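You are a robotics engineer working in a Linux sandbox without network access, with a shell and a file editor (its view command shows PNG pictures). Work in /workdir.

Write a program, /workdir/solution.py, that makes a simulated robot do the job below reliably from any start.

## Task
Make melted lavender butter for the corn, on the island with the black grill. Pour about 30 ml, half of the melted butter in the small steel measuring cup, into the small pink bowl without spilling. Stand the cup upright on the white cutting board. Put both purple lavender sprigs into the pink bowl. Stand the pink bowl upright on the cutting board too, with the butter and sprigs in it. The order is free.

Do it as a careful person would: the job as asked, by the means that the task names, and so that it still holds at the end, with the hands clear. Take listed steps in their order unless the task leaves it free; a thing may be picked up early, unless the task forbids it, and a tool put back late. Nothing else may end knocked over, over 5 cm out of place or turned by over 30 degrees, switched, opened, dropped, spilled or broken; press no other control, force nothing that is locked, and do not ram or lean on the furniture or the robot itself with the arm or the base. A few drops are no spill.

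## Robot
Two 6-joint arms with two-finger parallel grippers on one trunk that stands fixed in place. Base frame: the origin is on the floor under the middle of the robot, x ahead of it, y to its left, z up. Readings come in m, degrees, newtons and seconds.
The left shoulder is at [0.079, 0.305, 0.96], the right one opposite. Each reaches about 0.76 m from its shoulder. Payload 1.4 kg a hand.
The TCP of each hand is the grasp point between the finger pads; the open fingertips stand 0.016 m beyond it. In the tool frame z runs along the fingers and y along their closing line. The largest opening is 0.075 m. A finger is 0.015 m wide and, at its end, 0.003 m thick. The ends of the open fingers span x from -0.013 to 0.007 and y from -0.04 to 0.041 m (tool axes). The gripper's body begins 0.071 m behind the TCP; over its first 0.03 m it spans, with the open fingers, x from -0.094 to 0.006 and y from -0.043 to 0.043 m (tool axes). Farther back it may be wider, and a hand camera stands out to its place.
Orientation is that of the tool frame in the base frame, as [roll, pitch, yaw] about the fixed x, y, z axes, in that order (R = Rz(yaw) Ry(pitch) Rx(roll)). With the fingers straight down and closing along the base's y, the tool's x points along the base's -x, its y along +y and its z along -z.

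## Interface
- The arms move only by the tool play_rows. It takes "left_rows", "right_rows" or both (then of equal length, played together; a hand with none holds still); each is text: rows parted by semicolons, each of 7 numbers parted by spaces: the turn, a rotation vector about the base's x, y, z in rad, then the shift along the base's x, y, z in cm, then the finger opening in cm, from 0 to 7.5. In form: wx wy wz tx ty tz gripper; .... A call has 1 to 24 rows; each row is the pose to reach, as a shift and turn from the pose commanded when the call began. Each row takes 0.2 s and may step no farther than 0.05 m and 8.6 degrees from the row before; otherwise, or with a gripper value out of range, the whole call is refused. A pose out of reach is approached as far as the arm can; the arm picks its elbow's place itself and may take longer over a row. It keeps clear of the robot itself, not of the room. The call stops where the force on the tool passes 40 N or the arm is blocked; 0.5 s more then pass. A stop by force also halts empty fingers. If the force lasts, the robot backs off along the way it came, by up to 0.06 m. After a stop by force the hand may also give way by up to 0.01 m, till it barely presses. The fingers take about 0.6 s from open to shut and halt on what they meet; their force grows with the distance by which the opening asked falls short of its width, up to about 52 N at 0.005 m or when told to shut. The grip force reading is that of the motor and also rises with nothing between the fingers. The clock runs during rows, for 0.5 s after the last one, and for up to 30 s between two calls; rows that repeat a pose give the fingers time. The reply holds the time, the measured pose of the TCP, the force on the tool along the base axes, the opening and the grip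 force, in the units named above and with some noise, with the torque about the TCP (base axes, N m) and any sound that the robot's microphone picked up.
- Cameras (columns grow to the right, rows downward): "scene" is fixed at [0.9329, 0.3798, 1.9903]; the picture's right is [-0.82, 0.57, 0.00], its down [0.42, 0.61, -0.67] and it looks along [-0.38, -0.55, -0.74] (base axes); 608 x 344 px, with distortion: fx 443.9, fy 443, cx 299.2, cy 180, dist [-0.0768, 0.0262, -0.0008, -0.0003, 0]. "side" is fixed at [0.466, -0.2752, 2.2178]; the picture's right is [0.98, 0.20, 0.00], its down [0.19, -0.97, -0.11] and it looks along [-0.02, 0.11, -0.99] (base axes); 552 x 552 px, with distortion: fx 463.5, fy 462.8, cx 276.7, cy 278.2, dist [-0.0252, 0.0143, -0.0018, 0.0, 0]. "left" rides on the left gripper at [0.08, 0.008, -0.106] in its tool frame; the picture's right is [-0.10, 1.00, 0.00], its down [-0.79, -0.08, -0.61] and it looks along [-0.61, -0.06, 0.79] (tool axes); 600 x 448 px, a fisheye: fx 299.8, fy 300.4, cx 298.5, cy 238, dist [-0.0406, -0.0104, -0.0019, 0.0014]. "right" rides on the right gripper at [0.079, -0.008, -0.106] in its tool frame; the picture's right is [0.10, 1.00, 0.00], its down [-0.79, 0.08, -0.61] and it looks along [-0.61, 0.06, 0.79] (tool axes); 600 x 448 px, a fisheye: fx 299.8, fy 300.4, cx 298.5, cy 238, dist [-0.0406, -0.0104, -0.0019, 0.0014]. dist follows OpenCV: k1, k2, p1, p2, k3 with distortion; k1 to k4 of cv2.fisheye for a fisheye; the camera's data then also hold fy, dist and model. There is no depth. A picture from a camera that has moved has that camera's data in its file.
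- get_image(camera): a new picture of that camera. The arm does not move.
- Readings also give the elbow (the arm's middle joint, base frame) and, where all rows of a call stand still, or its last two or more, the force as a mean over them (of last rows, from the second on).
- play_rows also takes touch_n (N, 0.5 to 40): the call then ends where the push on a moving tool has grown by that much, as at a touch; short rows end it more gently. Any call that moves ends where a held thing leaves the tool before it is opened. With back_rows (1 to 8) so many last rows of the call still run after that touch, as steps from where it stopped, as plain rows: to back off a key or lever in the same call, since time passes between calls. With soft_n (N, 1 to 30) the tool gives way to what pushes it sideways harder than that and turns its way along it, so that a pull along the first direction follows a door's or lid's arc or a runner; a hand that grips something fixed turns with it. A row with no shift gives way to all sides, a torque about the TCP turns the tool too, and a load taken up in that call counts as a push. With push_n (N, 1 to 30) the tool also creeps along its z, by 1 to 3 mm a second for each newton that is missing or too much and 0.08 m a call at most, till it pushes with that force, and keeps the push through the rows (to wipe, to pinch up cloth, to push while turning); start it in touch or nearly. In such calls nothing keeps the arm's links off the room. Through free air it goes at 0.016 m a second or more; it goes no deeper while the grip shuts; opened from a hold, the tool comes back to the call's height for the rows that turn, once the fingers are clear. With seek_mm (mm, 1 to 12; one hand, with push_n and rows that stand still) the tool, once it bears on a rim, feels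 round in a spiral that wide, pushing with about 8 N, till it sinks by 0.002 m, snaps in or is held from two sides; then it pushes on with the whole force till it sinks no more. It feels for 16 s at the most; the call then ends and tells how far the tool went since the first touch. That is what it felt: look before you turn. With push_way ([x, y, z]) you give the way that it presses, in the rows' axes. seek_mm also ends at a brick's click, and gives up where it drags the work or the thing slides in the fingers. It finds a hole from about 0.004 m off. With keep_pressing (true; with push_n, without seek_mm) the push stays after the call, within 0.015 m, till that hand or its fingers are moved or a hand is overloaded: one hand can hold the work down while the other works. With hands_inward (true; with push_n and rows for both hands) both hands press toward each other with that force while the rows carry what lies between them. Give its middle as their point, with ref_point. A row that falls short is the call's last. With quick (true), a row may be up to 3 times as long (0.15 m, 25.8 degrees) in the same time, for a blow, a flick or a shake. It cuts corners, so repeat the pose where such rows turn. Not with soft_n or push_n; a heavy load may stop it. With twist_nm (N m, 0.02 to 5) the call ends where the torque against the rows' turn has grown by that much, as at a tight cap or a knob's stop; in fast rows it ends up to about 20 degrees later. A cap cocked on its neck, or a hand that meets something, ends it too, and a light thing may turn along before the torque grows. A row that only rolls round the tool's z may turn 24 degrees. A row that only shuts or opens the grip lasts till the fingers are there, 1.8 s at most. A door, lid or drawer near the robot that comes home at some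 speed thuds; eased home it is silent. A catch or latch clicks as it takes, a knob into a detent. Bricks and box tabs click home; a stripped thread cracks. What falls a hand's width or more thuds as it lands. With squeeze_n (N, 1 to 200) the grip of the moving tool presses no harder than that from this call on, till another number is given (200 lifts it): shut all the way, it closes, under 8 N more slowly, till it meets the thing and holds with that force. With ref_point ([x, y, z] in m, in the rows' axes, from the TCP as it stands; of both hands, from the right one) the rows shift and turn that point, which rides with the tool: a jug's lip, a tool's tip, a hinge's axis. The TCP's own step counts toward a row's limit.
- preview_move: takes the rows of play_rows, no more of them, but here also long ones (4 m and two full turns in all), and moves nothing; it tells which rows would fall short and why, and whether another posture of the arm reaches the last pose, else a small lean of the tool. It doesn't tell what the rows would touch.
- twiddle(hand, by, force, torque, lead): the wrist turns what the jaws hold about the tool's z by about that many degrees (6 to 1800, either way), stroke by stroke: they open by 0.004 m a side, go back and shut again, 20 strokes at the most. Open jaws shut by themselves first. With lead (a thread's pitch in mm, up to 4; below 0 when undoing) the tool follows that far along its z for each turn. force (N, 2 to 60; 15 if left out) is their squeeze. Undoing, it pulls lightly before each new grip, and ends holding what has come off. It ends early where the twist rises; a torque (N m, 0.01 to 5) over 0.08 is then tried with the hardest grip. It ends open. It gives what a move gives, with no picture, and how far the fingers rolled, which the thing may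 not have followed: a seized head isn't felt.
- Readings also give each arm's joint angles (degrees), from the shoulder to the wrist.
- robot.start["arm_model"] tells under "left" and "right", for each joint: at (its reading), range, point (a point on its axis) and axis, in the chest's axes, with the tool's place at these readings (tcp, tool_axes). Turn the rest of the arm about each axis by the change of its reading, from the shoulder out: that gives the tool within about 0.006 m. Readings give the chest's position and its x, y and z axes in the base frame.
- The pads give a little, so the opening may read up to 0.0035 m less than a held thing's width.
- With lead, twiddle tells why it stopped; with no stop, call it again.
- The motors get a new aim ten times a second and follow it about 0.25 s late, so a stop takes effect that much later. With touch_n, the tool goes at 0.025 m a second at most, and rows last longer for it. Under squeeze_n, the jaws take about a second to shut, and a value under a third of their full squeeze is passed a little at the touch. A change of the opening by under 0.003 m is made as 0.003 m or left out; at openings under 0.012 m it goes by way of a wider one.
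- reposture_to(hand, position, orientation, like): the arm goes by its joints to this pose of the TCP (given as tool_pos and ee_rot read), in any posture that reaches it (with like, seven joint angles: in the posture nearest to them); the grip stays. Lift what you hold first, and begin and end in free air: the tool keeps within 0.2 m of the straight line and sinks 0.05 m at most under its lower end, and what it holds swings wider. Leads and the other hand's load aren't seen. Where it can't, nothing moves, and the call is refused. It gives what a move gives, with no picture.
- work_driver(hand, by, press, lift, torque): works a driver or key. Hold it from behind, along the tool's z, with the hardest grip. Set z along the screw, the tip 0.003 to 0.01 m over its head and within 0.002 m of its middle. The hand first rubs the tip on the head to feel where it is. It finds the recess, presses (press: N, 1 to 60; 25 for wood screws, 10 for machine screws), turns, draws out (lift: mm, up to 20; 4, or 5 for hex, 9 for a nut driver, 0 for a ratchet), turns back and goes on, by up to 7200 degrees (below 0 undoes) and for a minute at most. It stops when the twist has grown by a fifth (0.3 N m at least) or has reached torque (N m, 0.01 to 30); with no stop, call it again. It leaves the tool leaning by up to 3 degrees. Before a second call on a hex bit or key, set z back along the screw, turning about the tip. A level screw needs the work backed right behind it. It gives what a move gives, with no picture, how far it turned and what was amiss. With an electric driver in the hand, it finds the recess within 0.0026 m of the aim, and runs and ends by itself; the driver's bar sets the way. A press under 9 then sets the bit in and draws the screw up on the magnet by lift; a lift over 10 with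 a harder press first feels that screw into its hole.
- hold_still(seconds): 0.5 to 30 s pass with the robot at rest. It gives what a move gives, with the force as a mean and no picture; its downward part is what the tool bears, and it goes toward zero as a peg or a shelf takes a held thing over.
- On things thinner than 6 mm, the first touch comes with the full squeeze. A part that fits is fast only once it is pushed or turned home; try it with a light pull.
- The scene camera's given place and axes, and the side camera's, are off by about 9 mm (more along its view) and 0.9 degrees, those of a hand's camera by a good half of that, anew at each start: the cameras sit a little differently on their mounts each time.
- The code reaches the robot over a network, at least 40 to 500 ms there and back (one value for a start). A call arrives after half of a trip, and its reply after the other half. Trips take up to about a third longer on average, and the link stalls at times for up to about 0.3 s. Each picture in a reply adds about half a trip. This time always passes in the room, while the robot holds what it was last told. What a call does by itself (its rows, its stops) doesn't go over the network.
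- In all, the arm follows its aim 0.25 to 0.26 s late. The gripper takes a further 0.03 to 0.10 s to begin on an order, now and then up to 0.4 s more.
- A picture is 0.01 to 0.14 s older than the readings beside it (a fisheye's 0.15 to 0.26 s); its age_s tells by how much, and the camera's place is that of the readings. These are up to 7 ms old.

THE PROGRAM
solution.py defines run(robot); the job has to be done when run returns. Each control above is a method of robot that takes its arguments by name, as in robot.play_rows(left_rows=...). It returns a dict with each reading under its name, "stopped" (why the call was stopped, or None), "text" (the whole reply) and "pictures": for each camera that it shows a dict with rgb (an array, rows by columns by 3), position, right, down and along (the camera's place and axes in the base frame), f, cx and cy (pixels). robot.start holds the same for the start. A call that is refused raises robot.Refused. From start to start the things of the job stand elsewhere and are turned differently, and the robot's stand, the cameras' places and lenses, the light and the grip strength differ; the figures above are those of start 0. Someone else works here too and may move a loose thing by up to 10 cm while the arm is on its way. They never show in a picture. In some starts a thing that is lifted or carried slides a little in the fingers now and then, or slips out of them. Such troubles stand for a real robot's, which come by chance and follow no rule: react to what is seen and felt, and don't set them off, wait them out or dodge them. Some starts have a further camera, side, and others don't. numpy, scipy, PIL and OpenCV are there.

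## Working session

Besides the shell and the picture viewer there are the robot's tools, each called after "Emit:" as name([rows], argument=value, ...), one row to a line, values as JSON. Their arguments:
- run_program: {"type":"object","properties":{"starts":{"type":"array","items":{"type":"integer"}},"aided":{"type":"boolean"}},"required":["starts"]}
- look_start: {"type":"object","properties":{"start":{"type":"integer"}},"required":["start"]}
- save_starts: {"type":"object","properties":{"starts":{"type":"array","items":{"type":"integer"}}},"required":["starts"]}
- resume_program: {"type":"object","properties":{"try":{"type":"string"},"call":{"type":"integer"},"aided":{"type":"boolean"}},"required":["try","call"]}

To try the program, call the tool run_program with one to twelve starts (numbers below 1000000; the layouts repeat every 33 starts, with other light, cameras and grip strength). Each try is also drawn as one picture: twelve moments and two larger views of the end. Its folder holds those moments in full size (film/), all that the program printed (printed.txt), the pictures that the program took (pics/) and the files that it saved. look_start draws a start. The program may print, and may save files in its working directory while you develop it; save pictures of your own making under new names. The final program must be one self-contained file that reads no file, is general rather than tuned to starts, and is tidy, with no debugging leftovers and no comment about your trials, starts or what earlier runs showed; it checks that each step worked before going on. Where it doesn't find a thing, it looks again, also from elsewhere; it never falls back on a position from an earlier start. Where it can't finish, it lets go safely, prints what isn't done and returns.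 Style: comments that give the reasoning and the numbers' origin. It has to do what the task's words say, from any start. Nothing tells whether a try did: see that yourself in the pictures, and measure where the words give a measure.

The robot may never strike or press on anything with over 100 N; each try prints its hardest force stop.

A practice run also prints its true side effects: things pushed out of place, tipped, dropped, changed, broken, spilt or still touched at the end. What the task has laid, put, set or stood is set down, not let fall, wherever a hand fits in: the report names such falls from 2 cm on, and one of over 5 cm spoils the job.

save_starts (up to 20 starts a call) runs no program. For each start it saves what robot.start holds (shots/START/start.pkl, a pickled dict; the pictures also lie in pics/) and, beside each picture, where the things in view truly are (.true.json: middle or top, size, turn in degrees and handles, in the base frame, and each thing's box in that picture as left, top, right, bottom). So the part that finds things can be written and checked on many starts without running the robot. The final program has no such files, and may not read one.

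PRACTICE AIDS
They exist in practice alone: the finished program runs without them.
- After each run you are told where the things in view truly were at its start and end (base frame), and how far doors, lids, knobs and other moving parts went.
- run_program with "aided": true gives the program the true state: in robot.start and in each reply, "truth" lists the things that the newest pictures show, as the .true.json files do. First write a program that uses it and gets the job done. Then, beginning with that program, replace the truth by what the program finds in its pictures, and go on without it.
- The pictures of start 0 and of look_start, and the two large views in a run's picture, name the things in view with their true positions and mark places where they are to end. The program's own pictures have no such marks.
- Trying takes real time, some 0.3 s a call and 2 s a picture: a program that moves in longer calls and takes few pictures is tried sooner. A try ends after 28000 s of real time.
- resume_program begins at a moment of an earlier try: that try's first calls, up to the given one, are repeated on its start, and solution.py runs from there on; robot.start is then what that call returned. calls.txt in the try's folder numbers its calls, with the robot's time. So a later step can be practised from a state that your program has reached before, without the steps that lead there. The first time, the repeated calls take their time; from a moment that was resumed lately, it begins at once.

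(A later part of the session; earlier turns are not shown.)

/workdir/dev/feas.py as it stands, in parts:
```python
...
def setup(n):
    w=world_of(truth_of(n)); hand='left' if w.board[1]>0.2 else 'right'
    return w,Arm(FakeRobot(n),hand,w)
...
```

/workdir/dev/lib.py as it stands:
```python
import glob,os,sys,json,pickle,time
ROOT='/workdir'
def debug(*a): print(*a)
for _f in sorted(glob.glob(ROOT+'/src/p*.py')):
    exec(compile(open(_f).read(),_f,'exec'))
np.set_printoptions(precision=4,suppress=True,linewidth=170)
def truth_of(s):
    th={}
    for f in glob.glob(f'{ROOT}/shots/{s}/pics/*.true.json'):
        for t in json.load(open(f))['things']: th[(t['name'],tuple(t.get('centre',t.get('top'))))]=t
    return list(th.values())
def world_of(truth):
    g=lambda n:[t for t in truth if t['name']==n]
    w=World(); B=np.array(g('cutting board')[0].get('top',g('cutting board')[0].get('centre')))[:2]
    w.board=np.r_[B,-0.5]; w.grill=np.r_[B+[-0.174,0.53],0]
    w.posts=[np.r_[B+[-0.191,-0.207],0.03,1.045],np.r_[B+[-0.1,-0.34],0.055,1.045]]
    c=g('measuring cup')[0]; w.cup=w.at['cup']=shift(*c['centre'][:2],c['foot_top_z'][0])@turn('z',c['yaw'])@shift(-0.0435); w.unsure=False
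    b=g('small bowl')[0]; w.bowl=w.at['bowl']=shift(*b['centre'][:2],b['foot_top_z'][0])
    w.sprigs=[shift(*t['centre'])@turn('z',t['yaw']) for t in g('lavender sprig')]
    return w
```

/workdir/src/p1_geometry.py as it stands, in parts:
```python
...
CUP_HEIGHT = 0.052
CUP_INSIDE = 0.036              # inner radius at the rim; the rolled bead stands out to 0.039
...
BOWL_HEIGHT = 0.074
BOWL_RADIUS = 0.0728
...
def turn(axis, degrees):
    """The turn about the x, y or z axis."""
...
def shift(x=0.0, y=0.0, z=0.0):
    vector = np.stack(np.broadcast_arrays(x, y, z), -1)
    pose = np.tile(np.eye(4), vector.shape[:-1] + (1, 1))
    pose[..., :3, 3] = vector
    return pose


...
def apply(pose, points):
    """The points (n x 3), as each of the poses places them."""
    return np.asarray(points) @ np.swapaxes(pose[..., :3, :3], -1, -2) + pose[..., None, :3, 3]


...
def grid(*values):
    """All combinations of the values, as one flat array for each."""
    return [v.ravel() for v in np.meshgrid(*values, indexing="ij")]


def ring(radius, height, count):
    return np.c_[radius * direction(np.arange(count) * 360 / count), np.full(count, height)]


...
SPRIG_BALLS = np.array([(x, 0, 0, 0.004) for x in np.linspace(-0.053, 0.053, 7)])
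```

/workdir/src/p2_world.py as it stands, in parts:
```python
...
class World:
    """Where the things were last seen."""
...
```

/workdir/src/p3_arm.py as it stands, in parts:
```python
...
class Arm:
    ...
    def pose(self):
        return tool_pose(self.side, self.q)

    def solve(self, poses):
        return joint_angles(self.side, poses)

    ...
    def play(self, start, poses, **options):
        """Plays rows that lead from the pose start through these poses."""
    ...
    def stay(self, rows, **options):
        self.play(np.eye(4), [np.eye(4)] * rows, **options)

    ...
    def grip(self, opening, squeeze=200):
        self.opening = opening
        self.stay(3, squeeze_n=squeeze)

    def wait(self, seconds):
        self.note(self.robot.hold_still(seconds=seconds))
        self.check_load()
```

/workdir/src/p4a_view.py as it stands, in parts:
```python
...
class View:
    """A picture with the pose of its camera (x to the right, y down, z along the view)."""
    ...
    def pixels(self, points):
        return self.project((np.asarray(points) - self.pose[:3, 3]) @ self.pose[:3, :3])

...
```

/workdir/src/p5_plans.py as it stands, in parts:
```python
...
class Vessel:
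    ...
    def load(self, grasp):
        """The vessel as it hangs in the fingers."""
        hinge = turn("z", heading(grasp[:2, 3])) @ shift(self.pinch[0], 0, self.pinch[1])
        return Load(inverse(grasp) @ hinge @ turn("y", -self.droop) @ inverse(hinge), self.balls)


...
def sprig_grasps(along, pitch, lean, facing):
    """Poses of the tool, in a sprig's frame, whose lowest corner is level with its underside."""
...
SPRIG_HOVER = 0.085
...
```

Emit:
run_program(starts=[100,101,102,103,104,105])

```text
start 100: the program ran to its end; ended at 403 s after 201 calls; force stops 0; side effects: none; picture: runs/013_start100/film.png
truly, at the start (base frame, m): measuring cup middle [0.453, -0.402, 0.946], turned -159.0 degrees; small bowl middle [0.484, -0.092, 0.957], turned 90.0 degrees; cutting board top [0.716, -0.302, 0.924], turned 90.0 degrees; lavender sprig middle [0.324, -0.119, 0.924], turned -18.0 degrees; pink bowl top [0.484, -0.092, 0.927], turned 90.0 degrees; lavender sprig middle [0.384, -0.088, 0.924], turned -80.0 degrees; dish towel middle [0.449, -0.604, 0.938], its own corners [[0.524, -0.567, 0.934], [0.523, -0.638, 0.927], [0.542, -0.637, 0.939], [0.554, -0.59, 0.926]], 20% lying open; teaspoon middle [0.325, -0.233, 0.928], turned -83.0 degrees; jar cap middle [0.525, -0.509, 1.032], turned 117.0 degrees; electric grill cord middle [0.449, 0.634, 0.93]; lavender jar middle [0.525, -0.509, 0.976], turned 117.0 degrees; corn cob middle [0.428, 0.198, 1.077], turned -90.0 degrees; corn cob middle [0.504, 0.226, 1.076], turned 90.0 degrees; grill plate middle [0.542, 0.228, 1.048], turned 90.0 degrees; chicken thigh middle [0.603, 0.318, 1.066]; electric grill plug middle [0.4, 0.833, 1.015], turned 0.0 degrees
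truly, at the end (base frame, m): measuring cup middle [0.635, -0.415, 0.95], turned -137.0 degrees; small bowl middle [0.662, -0.241, 0.961], turned 100.0 degrees; cutting board top [0.716, -0.302, 0.924], turned 90.0 degrees; lavender sprig middle [0.664, -0.24, 0.963], turned 149.0 degrees; pink bowl top [0.662, -0.241, 0.931], turned 100.0 degrees; lavender sprig middle [0.399, -0.085, 0.924], turned -84.0 degrees; cutting board middle [0.716, -0.302, 0.922], turned 89.0 degrees; teaspoon middle [0.325, -0.233, 0.928], turned -83.0 degrees; electric grill cord middle [0.449, 0.634, 0.93]; corn cob middle [0.428, 0.198, 1.077], turned -90.0 degrees; chicken drumstick middle [0.579, 0.146, 1.066]; chicken thigh middle [0.652, 0.141, 1.065]; jar cap middle [0.525, -0.509, 1.032], turned 117.0 degrees; lavender jar middle [0.525, -0.509, 0.976], turned 117.0 degrees; corn cob middle [0.504, 0.226, 1.076], turned 90.0 degrees; grill plate middle [0.542, 0.228, 1.048], turned 90.0 degrees
Could not put the sprigs into the bowl yet: the fingers hold nothing.
Could not put the sprigs into the bowl yet: the fingers hold nothing.
Could not put the sprigs into the bowl yet: the fingers hold nothing.
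Not done: put the sprigs into the bowl.

start 101: the program ran to its end; ended at 386 s after 198 calls; force stops 0; side effects: none; picture: runs/013_start101/film.png
truly, at the start (base frame, m): measuring cup middle [0.452, 0.531, 0.946], turned -3.0 degrees; small bowl middle [0.484, 0.708, 0.957], turned 90.0 degrees; cutting board top [0.716, 0.498, 0.924], turned 90.0 degrees; lavender sprig middle [0.328, 0.811, 0.924], turned -7.0 degrees; pink bowl top [0.484, 0.708, 0.927], turned 90.0 degrees; lavender sprig middle [0.347, 0.72, 0.924], turned 54.0 degrees; teaspoon middle [0.325, 0.567, 0.928], turned -83.0 degrees; jar cap middle [0.525, 0.291, 1.032], turned 117.0 degrees; lavender jar middle [0.525, 0.291, 0.976], turned 117.0 degrees; dish towel middle [0.449, 0.196, 0.938], its own corners [[0.524, 0.233, 0.934], [0.523, 0.162, 0.927], [0.542, 0.163, 0.939], [0.554, 0.21, 0.926]], 20% lying open
truly, at the end (base frame, m): measuring cup middle [0.687, 0.567, 0.95], turned 15.0 degrees; small bowl middle [0.648, 0.405, 0.961], turned 47.0 degrees; cutting board top [0.716, 0.498, 0.924], turned 90.0 degrees; lavender sprig middle [0.334, 0.826, 0.924], turned -21.0 degrees; pink bowl top [0.648, 0.405, 0.931], turned 47.0 degrees; lavender sprig middle [0.645, 0.407, 0.962], turned 46.0 degrees; jar cap middle [0.525, 0.291, 1.032], turned 117.0 degrees; lavender jar middle [0.525, 0.291, 0.976], turned 117.0 degrees; cutting board middle [0.716, 0.498, 0.922], turned 89.0 degrees; dish towel middle [0.449, 0.196, 0.938], its own corners [[0.524, 0.233, 0.934], [0.523, 0.162, 0.927], [0.542, 0.163, 0.939], [0.554, 0.21, 0.926]], 20% lying open; teaspoon middle [0.325, 0.567, 0.928], turned -83.0 degrees; large mug middle [0.626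, 0.14, 0.982], turned -54.0 degrees
truly, parts that move: left island drawer slides from 0 (shut) to 370 (open) mm: 0 at the start, 0 to 0 on the way, 0 at the end
Could not put the sprigs into the bowl yet: the fingers hold nothing.
Could not put the sprigs into the bowl yet: the fingers hold nothing.
Could not put the sprigs into the bowl yet: no grasp on the sprig will do.
Not done: put the sprigs into the bowl.

start 102: the program ran to its end; ended at 414 s after 199 calls; force stops 0; side effects: pink bowl tipped; measuring cup tipped; spilled 38 ml or g; something was spilt; picture: runs/013_start102/film.png
truly, at the start (base frame, m): measuring cup middle [0.465, -0.468, 0.946], turned -10.0 degrees; small bowl middle [0.484, -0.242, 0.957], turned 90.0 degrees; cutting board top [0.716, -0.452, 0.924], turned 90.0 degrees; lavender sprig middle [0.328, -0.172, 0.924], turned 12.0 degrees; pink bowl top [0.484, -0.242, 0.927], turned 90.0 degrees; lavender sprig middle [0.38, -0.265, 0.924], turned 81.0 degrees; teaspoon middle [0.325, -0.383, 0.928], turned -83.0 degrees; electric grill cord middle [0.449, 0.484, 0.93]; corn cob middle [0.428, 0.048, 1.077], turned -90.0 degrees; corn cob middle [0.504, 0.076, 1.076], turned 90.0 degrees; grill plate middle [0.542, 0.078, 1.048], turned 90.0 degrees; chicken thigh middle [0.603, 0.168, 1.066]; electric grill middle [0.542, 0.078, 0.98], turned 90.0 degrees; jar cap middle [0.525, -0.659, 1.032], turned 117.0 degrees; lavender jar middle [0.525, -0.659, 0.976], turned 117.0 degrees; dish towel middle [0.449, -0.754, 0.938], its own corners [[0.524, -0.717, 0.934], [0.523, -0.788, 0.927], [0.542, -0.787, 0.939], [0.554, -0.74, 0.926]], 20% lying open
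truly, at the end (base frame, m): measuring cup middle [0.714, -0.343, 0.951], turned -34.0 degrees; small bowl middle [0.631, -0.38, 0.972], turned -3.0 degrees; cutting board top [0.716, -0.452, 0.924], turned 90.0 degrees; lavender sprig middle [0.639, -0.385, 0.97], turned -87.0 degrees; pink bowl top [0.626, -0.36, 0.949], turned -3.0 degrees; lavender sprig middle [0.631, -0.434, 0.949], turned 93.0 degrees; electric grill cord middle [0.449, 0.484, 0.93]; corn cob middle [0.428, 0.048, 1.077], turned -90.0 degrees; corn cob middle [0.504, 0.076, 1.076], turned 90.0 degrees; grill plate middle [0.542, 0.078, 1.048], turned 90.0 degrees; chicken thigh middle [0.603, 0.168, 1.066]; teaspoon middle [0.325, -0.383, 0.928], turned -83.0 degrees; electric grill middle [0.542, 0.078, 0.98], turned 90.0 degrees; tongs middle [0.647, 0.385, 0.935], turned -170.0 degrees; electric grill plug middle [0.4, 0.683, 1.015], turned 0.0 degrees; chicken drumstick middle [0.579, -0.004, 1.066]
Could not stand the cup on the board yet: no grasp on the cup will do.
Could not stand the cup on the board yet: no grasp on the cup will do.
Could not stand the cup on the board yet: no grasp on the cup will do.
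Could not stand the cup on the board yet: no grasp on the cup will do.
Could not check the result yet: the cup was not found.
Not done: stand the cup on the board.

start 103: the program ran to its end; ended at 320 s after 167 calls; force stops 0; side effects: none; picture: runs/013_start103/film.png
truly, at the start (base frame, m): measuring cup middle [0.446, -0.481, 0.946], turned 92.0 degrees; small bowl middle [0.484, -0.292, 0.957], turned 90.0 degrees; cutting board top [0.716, -0.502, 0.924], turned 90.0 degrees; lavender sprig middle [0.326, -0.181, 0.924], turned -7.0 degrees; pink bowl top [0.484, -0.292, 0.927], turned 90.0 degrees; lavender sprig middle [0.34, -0.231, 0.924], turned -2.0 degrees; teaspoon middle [0.325, -0.433, 0.928], turned -83.0 degrees; electric grill cord middle [0.449, 0.434, 0.93]; corn cob middle [0.428, -0.002, 1.077], turned -90.0 degrees; electric grill plug middle [0.4, 0.633, 1.015], turned 0.0 degrees; corn cob middle [0.504, 0.026, 1.076], turned 90.0 degrees; chicken thigh middle [0.603, 0.118, 1.066]; grill plate middle [0.542, 0.028, 1.048], turned 90.0 degrees; tongs middle [0.647, 0.335, 0.935], turned -170.0 degrees; electric grill middle [0.542, 0.028, 0.98], turned 90.0 degrees; jar cap middle [0.525, -0.709, 1.032], turned 117.0 degrees
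truly, at the end (base frame, m): measuring cup middle [0.633, -0.281, 0.95], turned 109.0 degrees; small bowl middle [0.67, -0.474, 0.961], turned 28.0 degrees; cutting board top [0.716, -0.502, 0.924], turned 90.0 degrees; lavender sprig middle [0.679, -0.478, 0.965], turned -105.0 degrees; pink bowl top [0.67, -0.474, 0.931], turned 28.0 degrees; lavender sprig middle [0.671, -0.473, 0.963], turned -102.0 degrees; electric grill cord middle [0.449, 0.434, 0.93]; chicken drumstick middle [0.579, -0.054, 1.066]; chicken thigh middle [0.652, -0.059, 1.065]; cutting board middle [0.716, -0.502, 0.922], turned 89.0 degrees; corn cob middle [0.428, -0.002, 1.077], turned -90.0 degrees; teaspoon middle [0.325, -0.433, 0.928], turned -83.0 degrees; electric grill plug middle [0.4, 0.633, 1.015], turned 0.0 degrees; corn cob middle [0.504, 0.026, 1.076], turned 90.0 degrees; chicken thigh middle [0.603, 0.118, 1.066]; grill plate middle [0.542, 0.028, 1.048], turned 90.0 degrees

start 104: the program ran to its end; ended at 349 s after 171 calls; force stops 0; side effects: none; picture: runs/013_start104/film.png
truly, at the start (base frame, m): measuring cup middle [0.505, -0.408, 0.946], turned -83.0 degrees; small bowl middle [0.483, -0.231, 0.957], turned -94.0 degrees; cutting board top [0.716, -0.402, 0.924], turned 90.0 degrees; lavender sprig middle [0.334, -0.077, 0.924], turned 2.0 degrees; pink bowl top [0.483, -0.231, 0.927], turned -94.0 degrees; lavender sprig middle [0.373, -0.19, 0.924], turned 97.0 degrees; teaspoon middle [0.325, -0.333, 0.928], turned -83.0 degrees; electric grill cord middle [0.449, 0.534, 0.93]; corn cob middle [0.428, 0.098, 1.077], turned -90.0 degrees; jar cap middle [0.525, -0.609, 1.032], turned 117.0 degrees; lavender jar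 middle [0.525, -0.609, 0.976], turned 117.0 degrees; dish towel middle [0.449, -0.704, 0.938], its own corners [[0.524, -0.667, 0.934], [0.523, -0.738, 0.927], [0.542, -0.737, 0.939], [0.554, -0.69, 0.926]], 20% lying open; corn cob middle [0.504, 0.126, 1.076], turned 90.0 degrees; chicken thigh middle [0.603, 0.218, 1.066]; grill plate middle [0.542, 0.128, 1.048], turned 90.0 degrees; electric grill plug middle [0.4, 0.733, 1.015], turned 0.0 degrees
truly, at the end (base frame, m): measuring cup middle [0.67, -0.474, 0.95], turned -17.0 degrees; small bowl middle [0.658, -0.222, 0.961], turned -130.0 degrees; cutting board top [0.716, -0.402, 0.924], turned 90.0 degrees; lavender sprig middle [0.644, -0.223, 0.966], turned -90.0 degrees; pink bowl top [0.658, -0.222, 0.931], turned -130.0 degrees; lavender sprig middle [0.659, -0.22, 0.964], turned -100.0 degrees; teaspoon middle [0.325, -0.333, 0.928], turned -83.0 degrees; electric grill cord middle [0.449, 0.534, 0.93]; cutting board middle [0.716, -0.402, 0.922], turned 89.0 degrees; corn cob middle [0.428, 0.098, 1.077], turned -90.0 degrees; jar cap middle [0.525, -0.609, 1.032], turned 117.0 degrees; lavender jar middle [0.525, -0.609, 0.976], turned 117.0 degrees; corn cob middle [0.504, 0.126, 1.076], turned 90.0 degrees; chicken drumstick middle [0.579, 0.046, 1.066]; chicken thigh middle [0.603, 0.218, 1.066]; grill plate middle [0.542, 0.128, 1.048], turned 90.0 degrees

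start 105: the program ran to its end; ended at 282 s after 135 calls; force stops 0; side effects: none; picture: runs/013_start105/film.png
truly, at the start (base frame, m): measuring cup middle [0.418, 0.516, 0.946], turned 77.0 degrees; small bowl middle [0.484, 0.708, 0.957], turned 90.0 degrees; cutting board top [0.716, 0.498, 0.924], turned 90.0 degrees; lavender sprig middle [0.345, 0.81, 0.924], turned 176.0 degrees; pink bowl top [0.484, 0.708, 0.927], turned 90.0 degrees; lavender sprig middle [0.338, 0.735, 0.924], turned -40.0 degrees; teaspoon middle [0.325, 0.567, 0.928], turned -83.0 degrees; jar cap middle [0.525, 0.291, 1.032], turned 117.0 degrees; lavender jar middle [0.525, 0.291, 0.976], turned 117.0 degrees; dish towel middle [0.449, 0.196, 0.938], its own corners [[0.524, 0.233, 0.934], [0.523, 0.162, 0.927], [0.542, 0.163, 0.939], [0.554, 0.21, 0.926]], 20% lying open
truly, at the end (base frame, m): measuring cup middle [0.684, 0.331, 0.95], turned 17.0 degrees; small bowl middle [0.671, 0.468, 0.961], turned 64.0 degrees; cutting board top [0.716, 0.498, 0.924], turned 90.0 degrees; lavender sprig middle [0.346, 0.815, 0.924], turned 179.0 degrees; pink bowl top [0.671, 0.468, 0.931], turned 64.0 degrees; lavender sprig middle [0.338, 0.735, 0.924], turned -40.0 degrees; jar cap middle [0.525, 0.291, 1.032], turned 117.0 degrees; lavender jar middle [0.525, 0.291, 0.976], turned 117.0 degrees; cutting board middle [0.716, 0.498, 0.922], turned 89.0 degrees; large mug middle [0.626, 0.14, 0.982], turned -54.0 degrees; dish towel middle [0.449, 0.196, 0.938], its own corners [[0.524, 0.233, 0.934], [0.523, 0.162, 0.927], [0.542, 0.163, 0.939], [0.554, 0.21, 0.926]], 20% lying open; teaspoon middle [0.325, 0.567, 0.928], turned -83.0 degrees
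truly, parts that move: left island drawer slides from 0 (shut) to 370 (open) mm: 0 at the start, 0 to 0 on the way, 0 at the end
Could not put the sprigs into the bowl yet: the fingers hold nothing.
Could not put the sprigs into the bowl yet: no grasp on the sprig will do.
Could not put the sprigs into the bowl yet: no grasp on the sprig will do.
Could not put the sprigs into the bowl yet: no grasp on the sprig will do.
Not done: put the sprigs into the bowl.
```

```bash
cd /workdir; for s in 100 101 105; do echo == $s; grep -v "meter\|world" runs/013_start$s/log.txt | cut -c1-170 | sed -n '1,2p;/put the sprigs/,/stand the bowl/p'; done; echo == 102; cut -c1-150 runs/013_start102/log.txt | head -40
```

```text
== 100
[46s cpu 21 v7] calib 0.247 True [-0.096  -0.7253  0.2927  1.0484 -2.0697  1.5592] [-0.0007 -0.0009 -0.0016  0.1611  0.5276  0.0008] True 14
[70s cpu 59 v9] depths 0.02 [0.0175 0.0205 0.0185 0.0215 0.02  ]
[204s cpu 71 v23] STEP put the sprigs into the bowl
[210s cpu 73 v24] hover sprig [ 0.0018 -0.002   0.    ] 0.0 0.0133 [ 0.1736  0.     -0.9848]
[217s cpu 73 v24] pressed [-0.0003 -0.0002  0.0037]
[220s cpu 73 v24] pressed [-0.      0.0007  0.004 ]
[222s cpu 73 v24] width 0.0067
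[234s cpu 74 v25] over bowl [-0.0037  0.0007  0.    ] 0.0155 0.0066
[243s cpu 74 v25] STEP put the sprigs into the bowl
[247s cpu 76 v26] hover sprig [-0.003  -0.0018  0.    ] 0.0 0.0183 [-0.1736  0.3368 -0.9254]
[254s cpu 76 v26] pressed [ 0.0007 -0.0008  0.0091]
[257s cpu 76 v26] pressed [ 0.0004 -0.0005  0.0077]
[259s cpu 76 v26] width 0.0
[261s cpu 76 v26] TROUBLE put the sprigs into the bowl the fingers hold nothing
[264s cpu 76 v26] STEP put the sprigs into the bowl
[268s cpu 79 v27] not seen from hover
[278s cpu 82 v28] hover sprig [-0.0076  0.0045 -0.0825] 3.857 -0.0081 [-0.766   0.056  -0.6403]
[282s cpu 87 v29] hover sprig [0.0038 0.0013 0.    ] 4.0 0.0125 [ 0.      0.342  -0.9397]
[290s cpu 87 v29] pressed [ 0.001  -0.0008  0.0099]
[294s cpu 87 v29] pressed [0.0002 0.0004 0.0077]
[295s cpu 87 v29] width 0.0
[297s cpu 87 v29] TROUBLE put the sprigs into the bowl the fingers hold nothing
[300s cpu 87 v29] STEP put the sprigs into the bowl
[306s cpu 90 v30] not seen from hover
[318s cpu 95 v31] hover sprig [-0.0084  0.004  -0.0847] 4.2025 -0.0134 [-0.766   0.056  -0.6403]
[322s cpu 98 v32] hover sprig [0.0052 0.0024 0.    ] 0.0 0.0114 [-0.1736  0.4162 -0.8925]
[330s cpu 98 v32] pressed [ 0.0006 -0.0001  0.0102]
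[333s cpu 98 v32] pressed [0.0002 0.0002 0.0071]
[335s cpu 98 v32] width 0.0001
[337s cpu 98 v32] TROUBLE put the sprigs into the bowl the fingers hold nothing
[340s cpu 98 v32] STEP stand the bowl on the board
== 101
[48s cpu 28 v7] calib 0.2492 True [ 0.0711 -0.3096  0.5661 -0.5117 -1.9647 -3.1615] [ 0.0005 -0.0029  0.0032 -0.0216  0.3298 -0.1129] True 14
[72s cpu 60 v9] depths 0.021 [0.0185 0.0215 0.0215 0.021  0.0205]
[209s cpu 73 v24] STEP put the sprigs into the bowl
[215s cpu 74 v25] hover sprig [-0.0006  0.0012  0.    ] 0.0 0.0219 [ 0.5    0.    -0.866]
[221s cpu 74 v25] pressed [ 0.0005 -0.0005  0.0038]
[224s cpu 74 v25] pressed [0.0012 0.0005 0.0028]
[226s cpu 74 v25] width 0.0056
[234s cpu 75 v26] over bowl [ 0.0023 -0.0032  0.    ] 0.009 0.0056
[245s cpu 75 v26] STEP put the sprigs into the bowl
[267s cpu 81 v29] not seen from hover
[284s cpu 86 v31] hover sprig [ 0.0021 -0.0041  0.    ] 4.0 0.014 [ 0.6428  0.262  -0.7198]
[290s cpu 86 v31] pressed [ 0.0004 -0.0005  0.0114]
[293s cpu 86 v31] pressed [ 0.0016 -0.0014  0.0105]
[295s cpu 86 v31] width 0.0
[296s cpu 86 v31] TROUBLE put the sprigs into the bowl the fingers hold nothing
[299s cpu 86 v31] STEP put the sprigs into the bowl
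[301s cpu 88 v32] hover sprig [ 0.0083  0.0073 -0.0665] 3.8274 0.0088 [ 0.6428  0.383  -0.6634]
[308s cpu 88 v32] pressed [0.0006 0.0025 0.0133]
[311s cpu 88 v32] pressed [0.0016 0.0022 0.0095]
[313s cpu 88 v32] width 0.0
[315s cpu 88 v32] TROUBLE put the sprigs into the bowl the fingers hold nothing
[318s cpu 88 v32] STEP put the sprigs into the bowl
[318s cpu 88 v32] TROUBLE put the sprigs into the bowl no grasp on the sprig will do
[320s cpu 88 v32] STEP stand the bowl on the board
== 105
[42s cpu 23 v7] calib 0.3013 True [ 0.071  -0.4066  0.7204  0.9826  1.1488  2.0439] [-0.0021  0.0056  0.0097 -0.1113  0.4926  0.3959] True 14
[65s cpu 66 v9] depths 0.0205 [0.02  0.02  0.021 0.021 0.021 0.016]
[188s cpu 76 v20] STEP put the sprigs into the bowl
[194s cpu 77 v21] hover sprig [-0.0025  0.0002  0.    ] 0.0 0.0115 [-0.6428 -0.3237 -0.6943]
[202s cpu 77 v21] pressed [ 0.0002 -0.0005  0.0101]
[205s cpu 77 v21] pressed [-0.0006 -0.0009  0.0076]
[207s cpu 77 v21] width 0.0
[209s cpu 78 v21] TROUBLE put the sprigs into the bowl the fingers hold nothing
[212s cpu 78 v21] STEP put the sprigs into the bowl
[212s cpu 78 v21] TROUBLE put the sprigs into the bowl no grasp on the sprig will do
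[213s cpu 78 v21] STEP put the sprigs into the bowl
[213s cpu 78 v21] TROUBLE put the sprigs into the bowl no grasp on the sprig will do
[214s cpu 78 v21] STEP put the sprigs into the bowl
[214s cpu 78 v21] TROUBLE put the sprigs into the bowl no grasp on the sprig will do
[216s cpu 78 v21] STEP stand the bowl on the board
== 102
[40s cpu 23 v7] calib 0.2404 True [-0.2083 -0.2295 -0.1296  1.7681  0.8192 -7.6412] [-0.001  -0.0011  0.0085 -0.1057  0.513   0.1935] True 14
[66s cpu 65 v9] depths 0.0215 [0.021  0.0215 0.0215 0.0195 0.0205 0.0215 0.0215]
[66s cpu 65 v9] world [ 0.712  -0.4649 -1.    ] [0.546 0.069 0.   ] [array([ 0.52  , -0.6729,  0.032 ,  1.045 ]), array([ 0.624 , -0.8409,  0.065 ,  1
[66s cpu 65 v9] STEP pour the butter
[101s cpu 69 v10] hover cup [-0.001   0.0016  0.    ] 60.0 0.0118
[108s cpu 69 v10] at grasp [ 0.0009 -0.0002  0.0006]
[109s cpu 69 v10] width 0.0061
[113s cpu 69 v10] lifted [ 0.0091 -0.0008  1.     -0.0009 -0.      0.0291] 0.0056
[115s cpu 69 v10] pour 0.0217 -105 -105
[124s cpu 71 v11] aim [-0.0006  0.0008  0.0026]
[129s cpu 72 v12] meter 38 37.3 0.0 [ 0.0008 -0.0016  0.0003]
[134s cpu 72 v13] meter 42.0 42.0 0.0 [ 0.0006 -0.002   0.0001]
[139s cpu 72 v14] meter 46.0 46.1 0.0 [ 0.0012 -0.0016  0.0004]
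[144s cpu 72 v15] meter 50.0 49.9 13.3573 [ 0.0012 -0.001   0.0007]
[145s cpu 73 v16] meter 50.0 49.9 14.3323 [ 0.0011 -0.001   0.0006]
[150s cpu 73 v17] meter 54.0 54.0 23.8077 [ 0.0009 -0.0014  0.    ]
[152s cpu 73 v18] meter 54.0 54.0 24.3692 [ 0.0011 -0.001   0.0006]
[156s cpu 74 v19] meter 55.8 56.2 24.6281 [ 0.0011 -0.0011  0.0012]
[160s cpu 74 v20] meter 57.4 57.5 28.632 [ 0.0008 -0.0014  0.0009]
[167s cpu 74 v20] place cup 0.0145 [ 0.6402 -0.2837] 0.075
[187s cpu 80 v20] stood [-0.0193  0.0106  0.9998  0.002  -0.0009  0.0074] 0.0054
[205s cpu 84 v23] STEP stand the cup on the board
[205s cpu 84 v23] TROUBLE stand the cup on the board no grasp on the cup will do
[208s cpu 84 v23] STEP stand the cup on the board
[208s cpu 84 v23] TROUBLE stand the cup on the board no grasp on the cup will do
[211s cpu 84 v23] STEP stand the cup on the board
[211s cpu 84 v23] TROUBLE stand the cup on the board no grasp on the cup will do
[213s cpu 84 v23] STEP stand the cup on the board
[213s cpu 84 v23] TROUBLE stand the cup on the board no grasp on the cup will do
[216s cpu 84 v23] STEP put the sprigs into the bowl
[222s cpu 86 v24] hover sprig [0.0076 0.003  0.    ] 0.0 0.012 [ 0.342   0.     -0.9397]
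[229s cpu 86 v24] pressed [0.0005 0.0005 0.0026]
[233s cpu 86 v24] pressed [0.0012 0.0012 0.0022]
[235s cpu 86 v24] width 0.0053
[242s cpu 86 v25] over bowl [ 0.0006 -0.0032 -0.0004] 0.018 0.0053
[252s cpu 87 v25] STEP put the sprigs into the bowl
[260s cpu 90 v26] hover sprig [-0.0041  0.0006  0.    ] 4.0 0.0158 [-0.1736 -0.0858 -0.9811]
[270s cpu 90 v26] pressed [-0.     -0.0029  0.0032]
[274s cpu 90 v26] pressed [ 0.     -0.0001  0.0023]
[276s cpu 90 v26] width 0.0056
```

View /workdir/runs/013_start102/film.png

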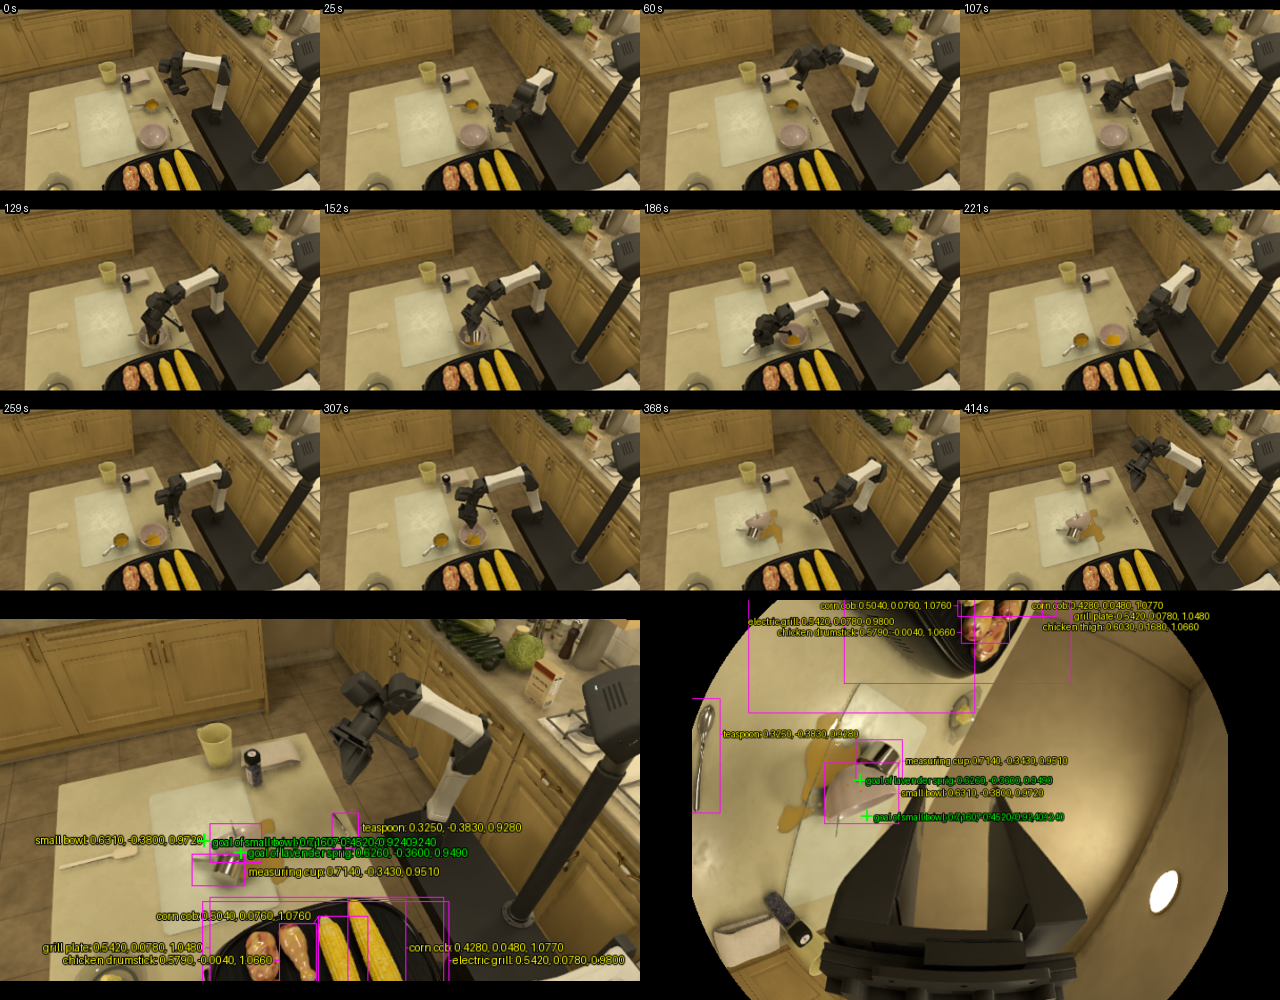

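```bash
cd /workdir; cat >> dev/lib.py <<'E'
def load_view(run,k):
    import glob
    f=glob.glob(f'{ROOT}/runs/*{run}/my_v{k:03d}.pkl'); d=pickle.load(open(sorted(f)[-1],'rb'))
    v=View.__new__(View); v.__dict__.update(d); v.image=cv2.imdecode(d['image'],1).astype(np.float32)
    v.clear=np.unpackbits(d['clear'])[:v.image.shape[0]*v.image.shape[1]].reshape(v.image.shape[:2]); return v
def draw(v,extra=()):
    im=np.ascontiguousarray(v.image[...,::-1].astype(np.uint8))
    def pts(P,c):
        for p in v.pixels(P): cv2.circle(im,tuple(np.round(p).astype(int)),1,c,-1)
    if 'bowl' in v.at: pts(apply(v.at['bowl'],ring(BOWL_RADIUS,BOWL_HEIGHT,24)),(255,0,255))
    if 'cup' in v.at: pts(apply(v.at['cup'],np.r_[ring(CUP_INSIDE,CUP_HEIGHT,16),[(x,0,0.05) for x in (0.06,0.09,0.126)]]),(255,0,0))
    for s in v.sprigs: pts(apply(s,SPRIG_BALLS[[0,3,6],:3]),(0,0,255))
    for P in extra: pts(P,(0,255,0))
    return im
def show(run,ks,out='/tmp/show.png',cols=3,scale=0.75):
    ims=[]
    for k in ks:
        im=draw(load_view(run,k)); cv2.putText(im,f'{run} v{k}',(5,20),0,0.6,(255,255,255),2); ims.append(cv2.resize(im,None,fx=scale,fy=scale,interpolation=cv2.INTER_AREA))
    while len(ims)%cols: ims.append(0*ims[0])
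    cv2.imwrite(out,np.vstack([np.hstack(ims[i:i+cols]) for i in range(0,len(ims),cols)]))
E
cd dev; python3 -c "
from lib import *
for k in (19,20,21,22,23,24): v=load_view('start102',k); print(k,{n:p[:3,3] for n,p in v.at.items()})
show('start102',[20,21,22,23,24,25])"
```

```text
19 {'bowl': array([ 0.4807, -0.2509,  0.9226])}
20 {'bowl': array([ 0.4807, -0.2509,  0.9226]), 'cup': array([ 0.6424, -0.2835,  0.924 ])}
21 {'bowl': array([ 0.4806, -0.2526,  0.923 ]), 'cup': array([ 0.645 , -0.2841,  0.927 ])}
22 {'bowl': array([ 0.4797, -0.2537,  0.9227]), 'cup': array([ 0.4756, -0.248 ,  0.917 ])}
23 {'bowl': array([ 0.4811, -0.2524,  0.9222]), 'cup': array([ 0.48  , -0.2405,  0.917 ])}
24 {'bowl': array([ 0.4789, -0.2487,  0.9227]), 'cup': array([ 0.48  , -0.2405,  0.917 ])}
```

View /tmp/show.png

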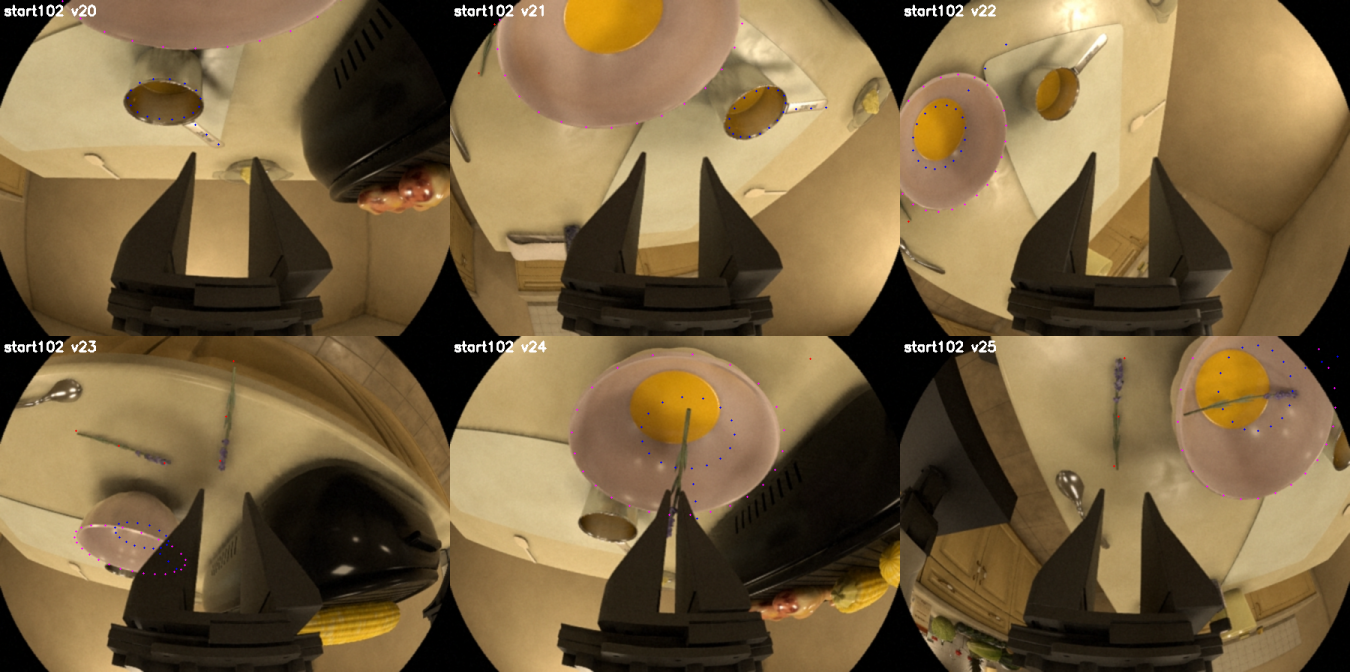

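```bash
cd /workdir; grep -n "" runs/013_start100/calls.txt | sed -n '125,142p' | cut -c1-220; head -3 runs/013_start100/calls.txt | cut -c1-200
```

```text
125:125 259.1 s play_rows
126:126 261.3 s play_rows
127:127 262.7 s play_rows
128:128 263.9 s play_rows
129:129 266.5 s play_rows
130:130 267.6 s hold_still
131:131 267.8 s get_image
132:132 271.9 s play_rows
133:133 273.0 s hold_still
134:134 273.1 s get_image
135:135 277.6 s play_rows
136:136 280.7 s play_rows
137:137 281.8 s hold_still
138:138 281.9 s get_image
139:139 288.0 s play_rows
140:140 288.8 s play_rows
141:141 290.2 s play_rows
142:142 292.6 s play_rows
1 8.4 s play_rows
2 9.5 s hold_still
3 9.6 s get_image
```

```bash
cd /workdir; cat src/p1_geometry.py src/p2_world.py src/p3_arm.py > solution.py; cat >> solution.py <<'E'

def run(robot):
    np.set_printoptions(precision=4,suppress=True,linewidth=200)
    arm=Arm(robot,'right',World()); arm.opening=0.013
    def shot(tag):
        arm.wait(0.5); robot.get_image(camera='right'); print(tag,arm.pose[:3,3],arm.width,arm.reply['right_ft_force'])
    shot('start')
    arm.stay(4,push_n=3,push_way=[0,0,-1]); shot('pressed')
    arm.play(np.eye(4),[shift(z=-0.005),shift(z=-0.010)]); shot('down10')
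    arm.grip(0,15); shot('closed')
    arm.play(np.eye(4),[shift(z=0.01*k) for k in range(1,6)]); shot('up')
E
```

```text
(no output)
```

Emit:
resume_program(try="013_start100", call=123)

```text
start 100: the program ran to its end; ended at 268 s after 14 calls; force stops 0; side effects: none; picture: runs/014_start100/film.png
truly, at the start (base frame, m): measuring cup middle [0.453, -0.402, 0.946], turned -159.0 degrees; small bowl middle [0.484, -0.092, 0.957], turned 90.0 degrees; cutting board top [0.716, -0.302, 0.924], turned 90.0 degrees; lavender sprig middle [0.324, -0.119, 0.924], turned -18.0 degrees; pink bowl top [0.484, -0.092, 0.927], turned 90.0 degrees; lavender sprig middle [0.384, -0.088, 0.924], turned -80.0 degrees; dish towel middle [0.449, -0.604, 0.938], its own corners [[0.524, -0.567, 0.934], [0.523, -0.638, 0.927], [0.542, -0.637, 0.939], [0.554, -0.59, 0.926]], 20% lying open; teaspoon middle [0.325, -0.233, 0.928], turned -83.0 degrees; jar cap middle [0.525, -0.509, 1.032], turned 117.0 degrees; electric grill cord middle [0.449, 0.634, 0.93]; lavender jar middle [0.525, -0.509, 0.976], turned 117.0 degrees; corn cob middle [0.428, 0.198, 1.077], turned -90.0 degrees; corn cob middle [0.504, 0.226, 1.076], turned 90.0 degrees; grill plate middle [0.542, 0.228, 1.048], turned 90.0 degrees; chicken thigh middle [0.603, 0.318, 1.066]; electric grill plug middle [0.4, 0.833, 1.015], turned 0.0 degrees
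truly, at the end (base frame, m): measuring cup middle [0.635, -0.415, 0.95], turned -137.0 degrees; small bowl middle [0.484, -0.092, 0.957], turned 90.0 degrees; cutting board top [0.716, -0.302, 0.924], turned 90.0 degrees; lavender sprig middle [0.483, -0.093, 0.96], turned 137.0 degrees; pink bowl top [0.484, -0.092, 0.927], turned 90.0 degrees; lavender sprig middle [0.39, -0.085, 0.924], turned -81.0 degrees; teaspoon middle [0.325, -0.233, 0.928], turned -83.0 degrees; electric grill cord middle [0.449, 0.634, 0.93]; corn cob middle [0.428, 0.198, 1.077], turned -90.0 degrees; chicken drumstick middle [0.579, 0.146, 1.066]; corn cob middle [0.504, 0.226, 1.076], turned 90.0 degrees; electric grill middle [0.542, 0.228, 0.98], turned 90.0 degrees; grill plate middle [0.542, 0.228, 1.048], turned 90.0 degrees; chicken thigh middle [0.652, 0.141, 1.065]; chicken thigh middle [0.603, 0.318, 1.066]; electric grill plug middle [0.4, 0.833, 1.015], turned 0.0 degrees
start [ 0.377  -0.0645  0.9439] 0.0146 [-0.9, -0.1, 3.8]
pressed [ 0.377  -0.0645  0.9439] 0.0146 [-0.2, -1.0, 4.6]
down10 [ 0.377  -0.0644  0.9438] 0.0146 [-0.3, 1.5, 10.3]
closed [ 0.3813 -0.0612  0.9437] 0.0 [-3.2, -2.0, 5.9]
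up [ 0.3762 -0.0659  0.9731] 0.0 [-2.7, -1.6, -1.4]
```

```bash
cd /workdir; ls runs/014_start100/pics | grep right.png; python3 - <<'E'
import cv2,glob,numpy as np
fs=sorted(glob.glob('/workdir/runs/014_start100/pics/*right.png'))[-5:]
ims=[cv2.resize(cv2.imread(f)[90:290,220:380],None,fx=2,fy=2,interpolation=cv2.INTER_CUBIC) for f in fs[1:]]
ims=[np.clip(255*(i/255.)**0.7,0,255).astype(np.uint8) for i in ims]
cv2.imwrite('/tmp/show.png',np.hstack(ims))
E
```

```text
150_right.png
153_right.png
156_right.png
159_right.png
162_right.png
```

View /tmp/show.png

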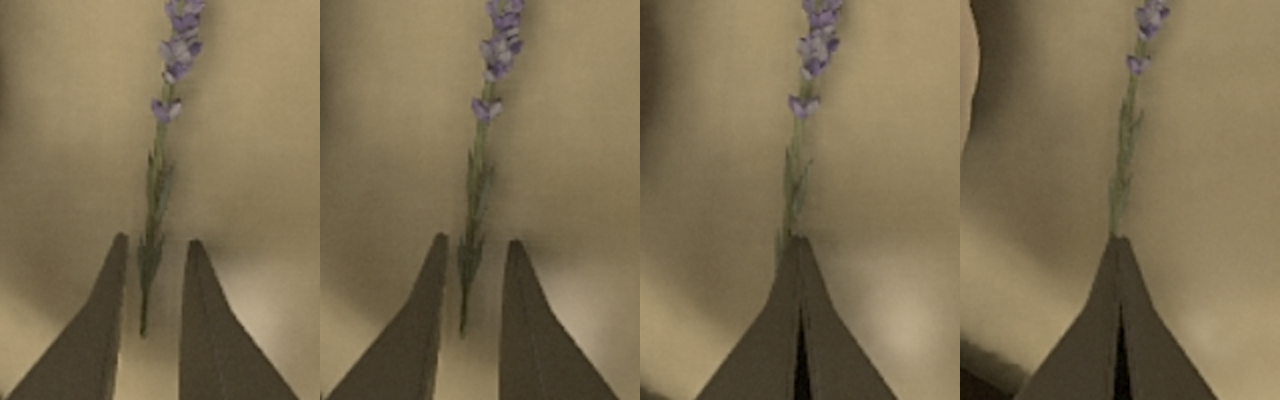

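```bash
cd /workdir; cat > /tmp/s1.py <<'E'
import sys; sys.path.insert(0,'/workdir/dev')
from feas import *
for n in range(int(sys.argv[1]),33,2):
    w,arm=setup(n); out=[]
    del w.at['cup']
    for withbowl in (1,0):
        if not withbowl: del w.at['bowl']
        for s in w.sprigs:
            along,pitch,lean,facing,skew=grid((-0.012,0,0.012,0.024),np.arange(-40,51,10),np.arange(-20,21,5),(0,180),np.arange(-45,46,15))
            G=shift(along)@turn('z',skew)@sprig_grasps(0*along,pitch,lean,facing)
            tools=shift(z=np.array([0,0.03,SPRIG_HOVER]))@(s@G)[:,None]
            room=arm.room(arm.solve(tools),0.02,tips_touch=('top',)).min(1)
            cost=np.abs(lean)*3+np.abs(skew)+0.1*np.abs(pitch)+100*np.abs(along)+1000*(room<0.006)
            k=np.argmin(cost); out.append(f'l{lean[k]:3d} s{skew[k]:3d} p{pitch[k]:3d} r{1000*room[k]:3.0f}')
    print(f'{n:2d}',*out,sep=' | ')
E
(python3 /tmp/s1.py 0 > /tmp/g0.txt &  python3 /tmp/s1.py 1 > /tmp/g1.txt; wait); sort -n /tmp/g0.txt /tmp/g1.txt
```

```text
 0 | l  0 s  0 p  0 r  8 | l  0 s  0 p  0 r  8 | l  0 s  0 p  0 r  8 | l  0 s  0 p  0 r  8
 1 | l  0 s  0 p 10 r 15 | l  0 s-15 p-30 r  8 | l  0 s  0 p 10 r 27 | l  0 s  0 p-10 r 15
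 2 | l  5 s 45 p 40 r 11 | l  0 s  0 p 30 r 23 | l  5 s 45 p 40 r 11 | l  0 s  0 p 30 r 25
 3 | l  0 s  0 p 10 r  8 | l  0 s  0 p-10 r  7 | l  0 s  0 p 10 r  8 | l  0 s  0 p  0 r 10
 4 | l  0 s-15 p-30 r  8 | l  0 s  0 p 10 r 12 | l  0 s-15 p-30 r  8 | l  0 s  0 p  0 r  6
 5 | l  0 s-15 p-30 r  8 | l  0 s  0 p 10 r 11 | l  0 s-15 p-30 r  8 | l  0 s  0 p  0 r  7
 6 | l-20 s  0 p-20 r  6 | l  0 s-30 p 40 r 18 | l-20 s  0 p-20 r  6 | l  5 s-15 p-30 r  7
 7 | l  0 s 30 p 40 r 11 | l  0 s  0 p 30 r 25 | l  0 s 30 p 40 r 11 | l  0 s  0 p 30 r 25
 8 | l  5 s  0 p 30 r  7 | l  0 s  0 p 10 r 13 | l  5 s  0 p 30 r  7 | l  0 s  0 p 10 r 23
 9 | l  0 s 15 p 40 r  9 | l  0 s  0 p 30 r 25 | l  0 s 15 p 40 r  9 | l  0 s  0 p 30 r 25
10 | l  0 s 30 p 40 r 11 | l  0 s  0 p-30 r  8 | l  0 s 30 p 40 r 11 | l  0 s  0 p-30 r  8
11 | l  0 s  0 p 10 r 10 | l  0 s  0 p-10 r 21 | l  0 s  0 p 10 r 10 | l  0 s  0 p-10 r 21
12 | l  0 s  0 p  0 r  7 | l  0 s  0 p 20 r 18 | l  0 s  0 p  0 r 10 | l  0 s  0 p  0 r  7
13 | l -5 s  0 p 40 r  6 | l  0 s-15 p-30 r  8 | l -5 s  0 p 40 r  6 | l  0 s  0 p  0 r  8
14 | l  0 s  0 p 10 r 16 | l  0 s  0 p 10 r 11 | l  0 s  0 p  0 r  8 | l  0 s  0 p 10 r 27
15 | l  0 s  0 p 30 r 10 | l  0 s  0 p 30 r 18 | l  0 s  0 p 30 r 10 | l  0 s  0 p 10 r 27
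16 | l  0 s  0 p 30 r 10 | l  0 s  0 p  0 r-232 | l  0 s  0 p 30 r 10 | l-15 s  0 p 10 r  6
17 | l  0 s  0 p 20 r 13 | l  0 s  0 p 10 r 11 | l  0 s  0 p 20 r 13 | l  0 s  0 p  0 r  7
18 | l  0 s 15 p-20 r 15 | l-10 s-15 p 40 r 13 | l  0 s 15 p-20 r 15 | l -5 s-15 p-30 r  7
19 | l  0 s  0 p 40 r  9 | l  0 s  0 p  0 r 12 | l  0 s  0 p 40 r  9 | l  0 s  0 p  0 r 12
20 | l-15 s  0 p 40 r  6 | l  0 s 15 p-30 r  8 | l-15 s  0 p 40 r  6 | l  0 s 15 p-30 r  8
21 | l  0 s  0 p 10 r 12 | l  0 s  0 p-10 r 11 | l  0 s  0 p 10 r 27 | l  0 s  0 p-10 r 13
22 | l  0 s  0 p 20 r  8 | l  0 s  0 p 20 r 17 | l  0 s  0 p 20 r  8 | l  0 s  0 p  0 r  7
23 | l -5 s  0 p 40 r  8 | l  0 s  0 p 20 r 26 | l -5 s  0 p 40 r  8 | l  0 s  0 p 20 r 26
24 | l  0 s  0 p 10 r  7 | l  0 s  0 p 10 r 11 | l  0 s  0 p 10 r  7 | l  0 s  0 p 10 r 27
25 | l  0 s  0 p 40 r 14 | l  0 s  0 p 10 r 11 | l  0 s  0 p 40 r 14 | l  0 s  0 p 10 r 27
26 | l-20 s  0 p 40 r 13 | l  0 s  0 p-30 r  8 | l-20 s  0 p 40 r 13 | l  0 s  0 p-30 r  8
27 | l 20 s  0 p 40 r 10 | l  0 s  0 p 30 r 25 | l 20 s  0 p 40 r 10 | l  0 s  0 p 30 r 25
28 | l  0 s  0 p 10 r 19 | l  0 s  0 p 30 r 18 | l  0 s  0 p 10 r 22 | l  0 s  0 p 10 r 27
29 | l  0 s  0 p 20 r 11 | l  0 s  0 p 30 r 18 | l  0 s  0 p 20 r 11 | l  0 s  0 p 10 r 27
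30 | l  0 s  0 p 30 r 10 | l  0 s  0 p  0 r 11 | l  0 s  0 p 30 r 10 | l  0 s  0 p  0 r 11
31 | l  0 s  0 p-10 r 17 | l  0 s  0 p  0 r  8 | l  0 s  0 p-10 r 17 | l  0 s  0 p  0 r  8
32 | l  0 s  0 p 40 r 15 | l  0 s-15 p-20 r  6 | l  0 s  0 p 40 r 15 | l  0 s-15 p-20 r  7
```

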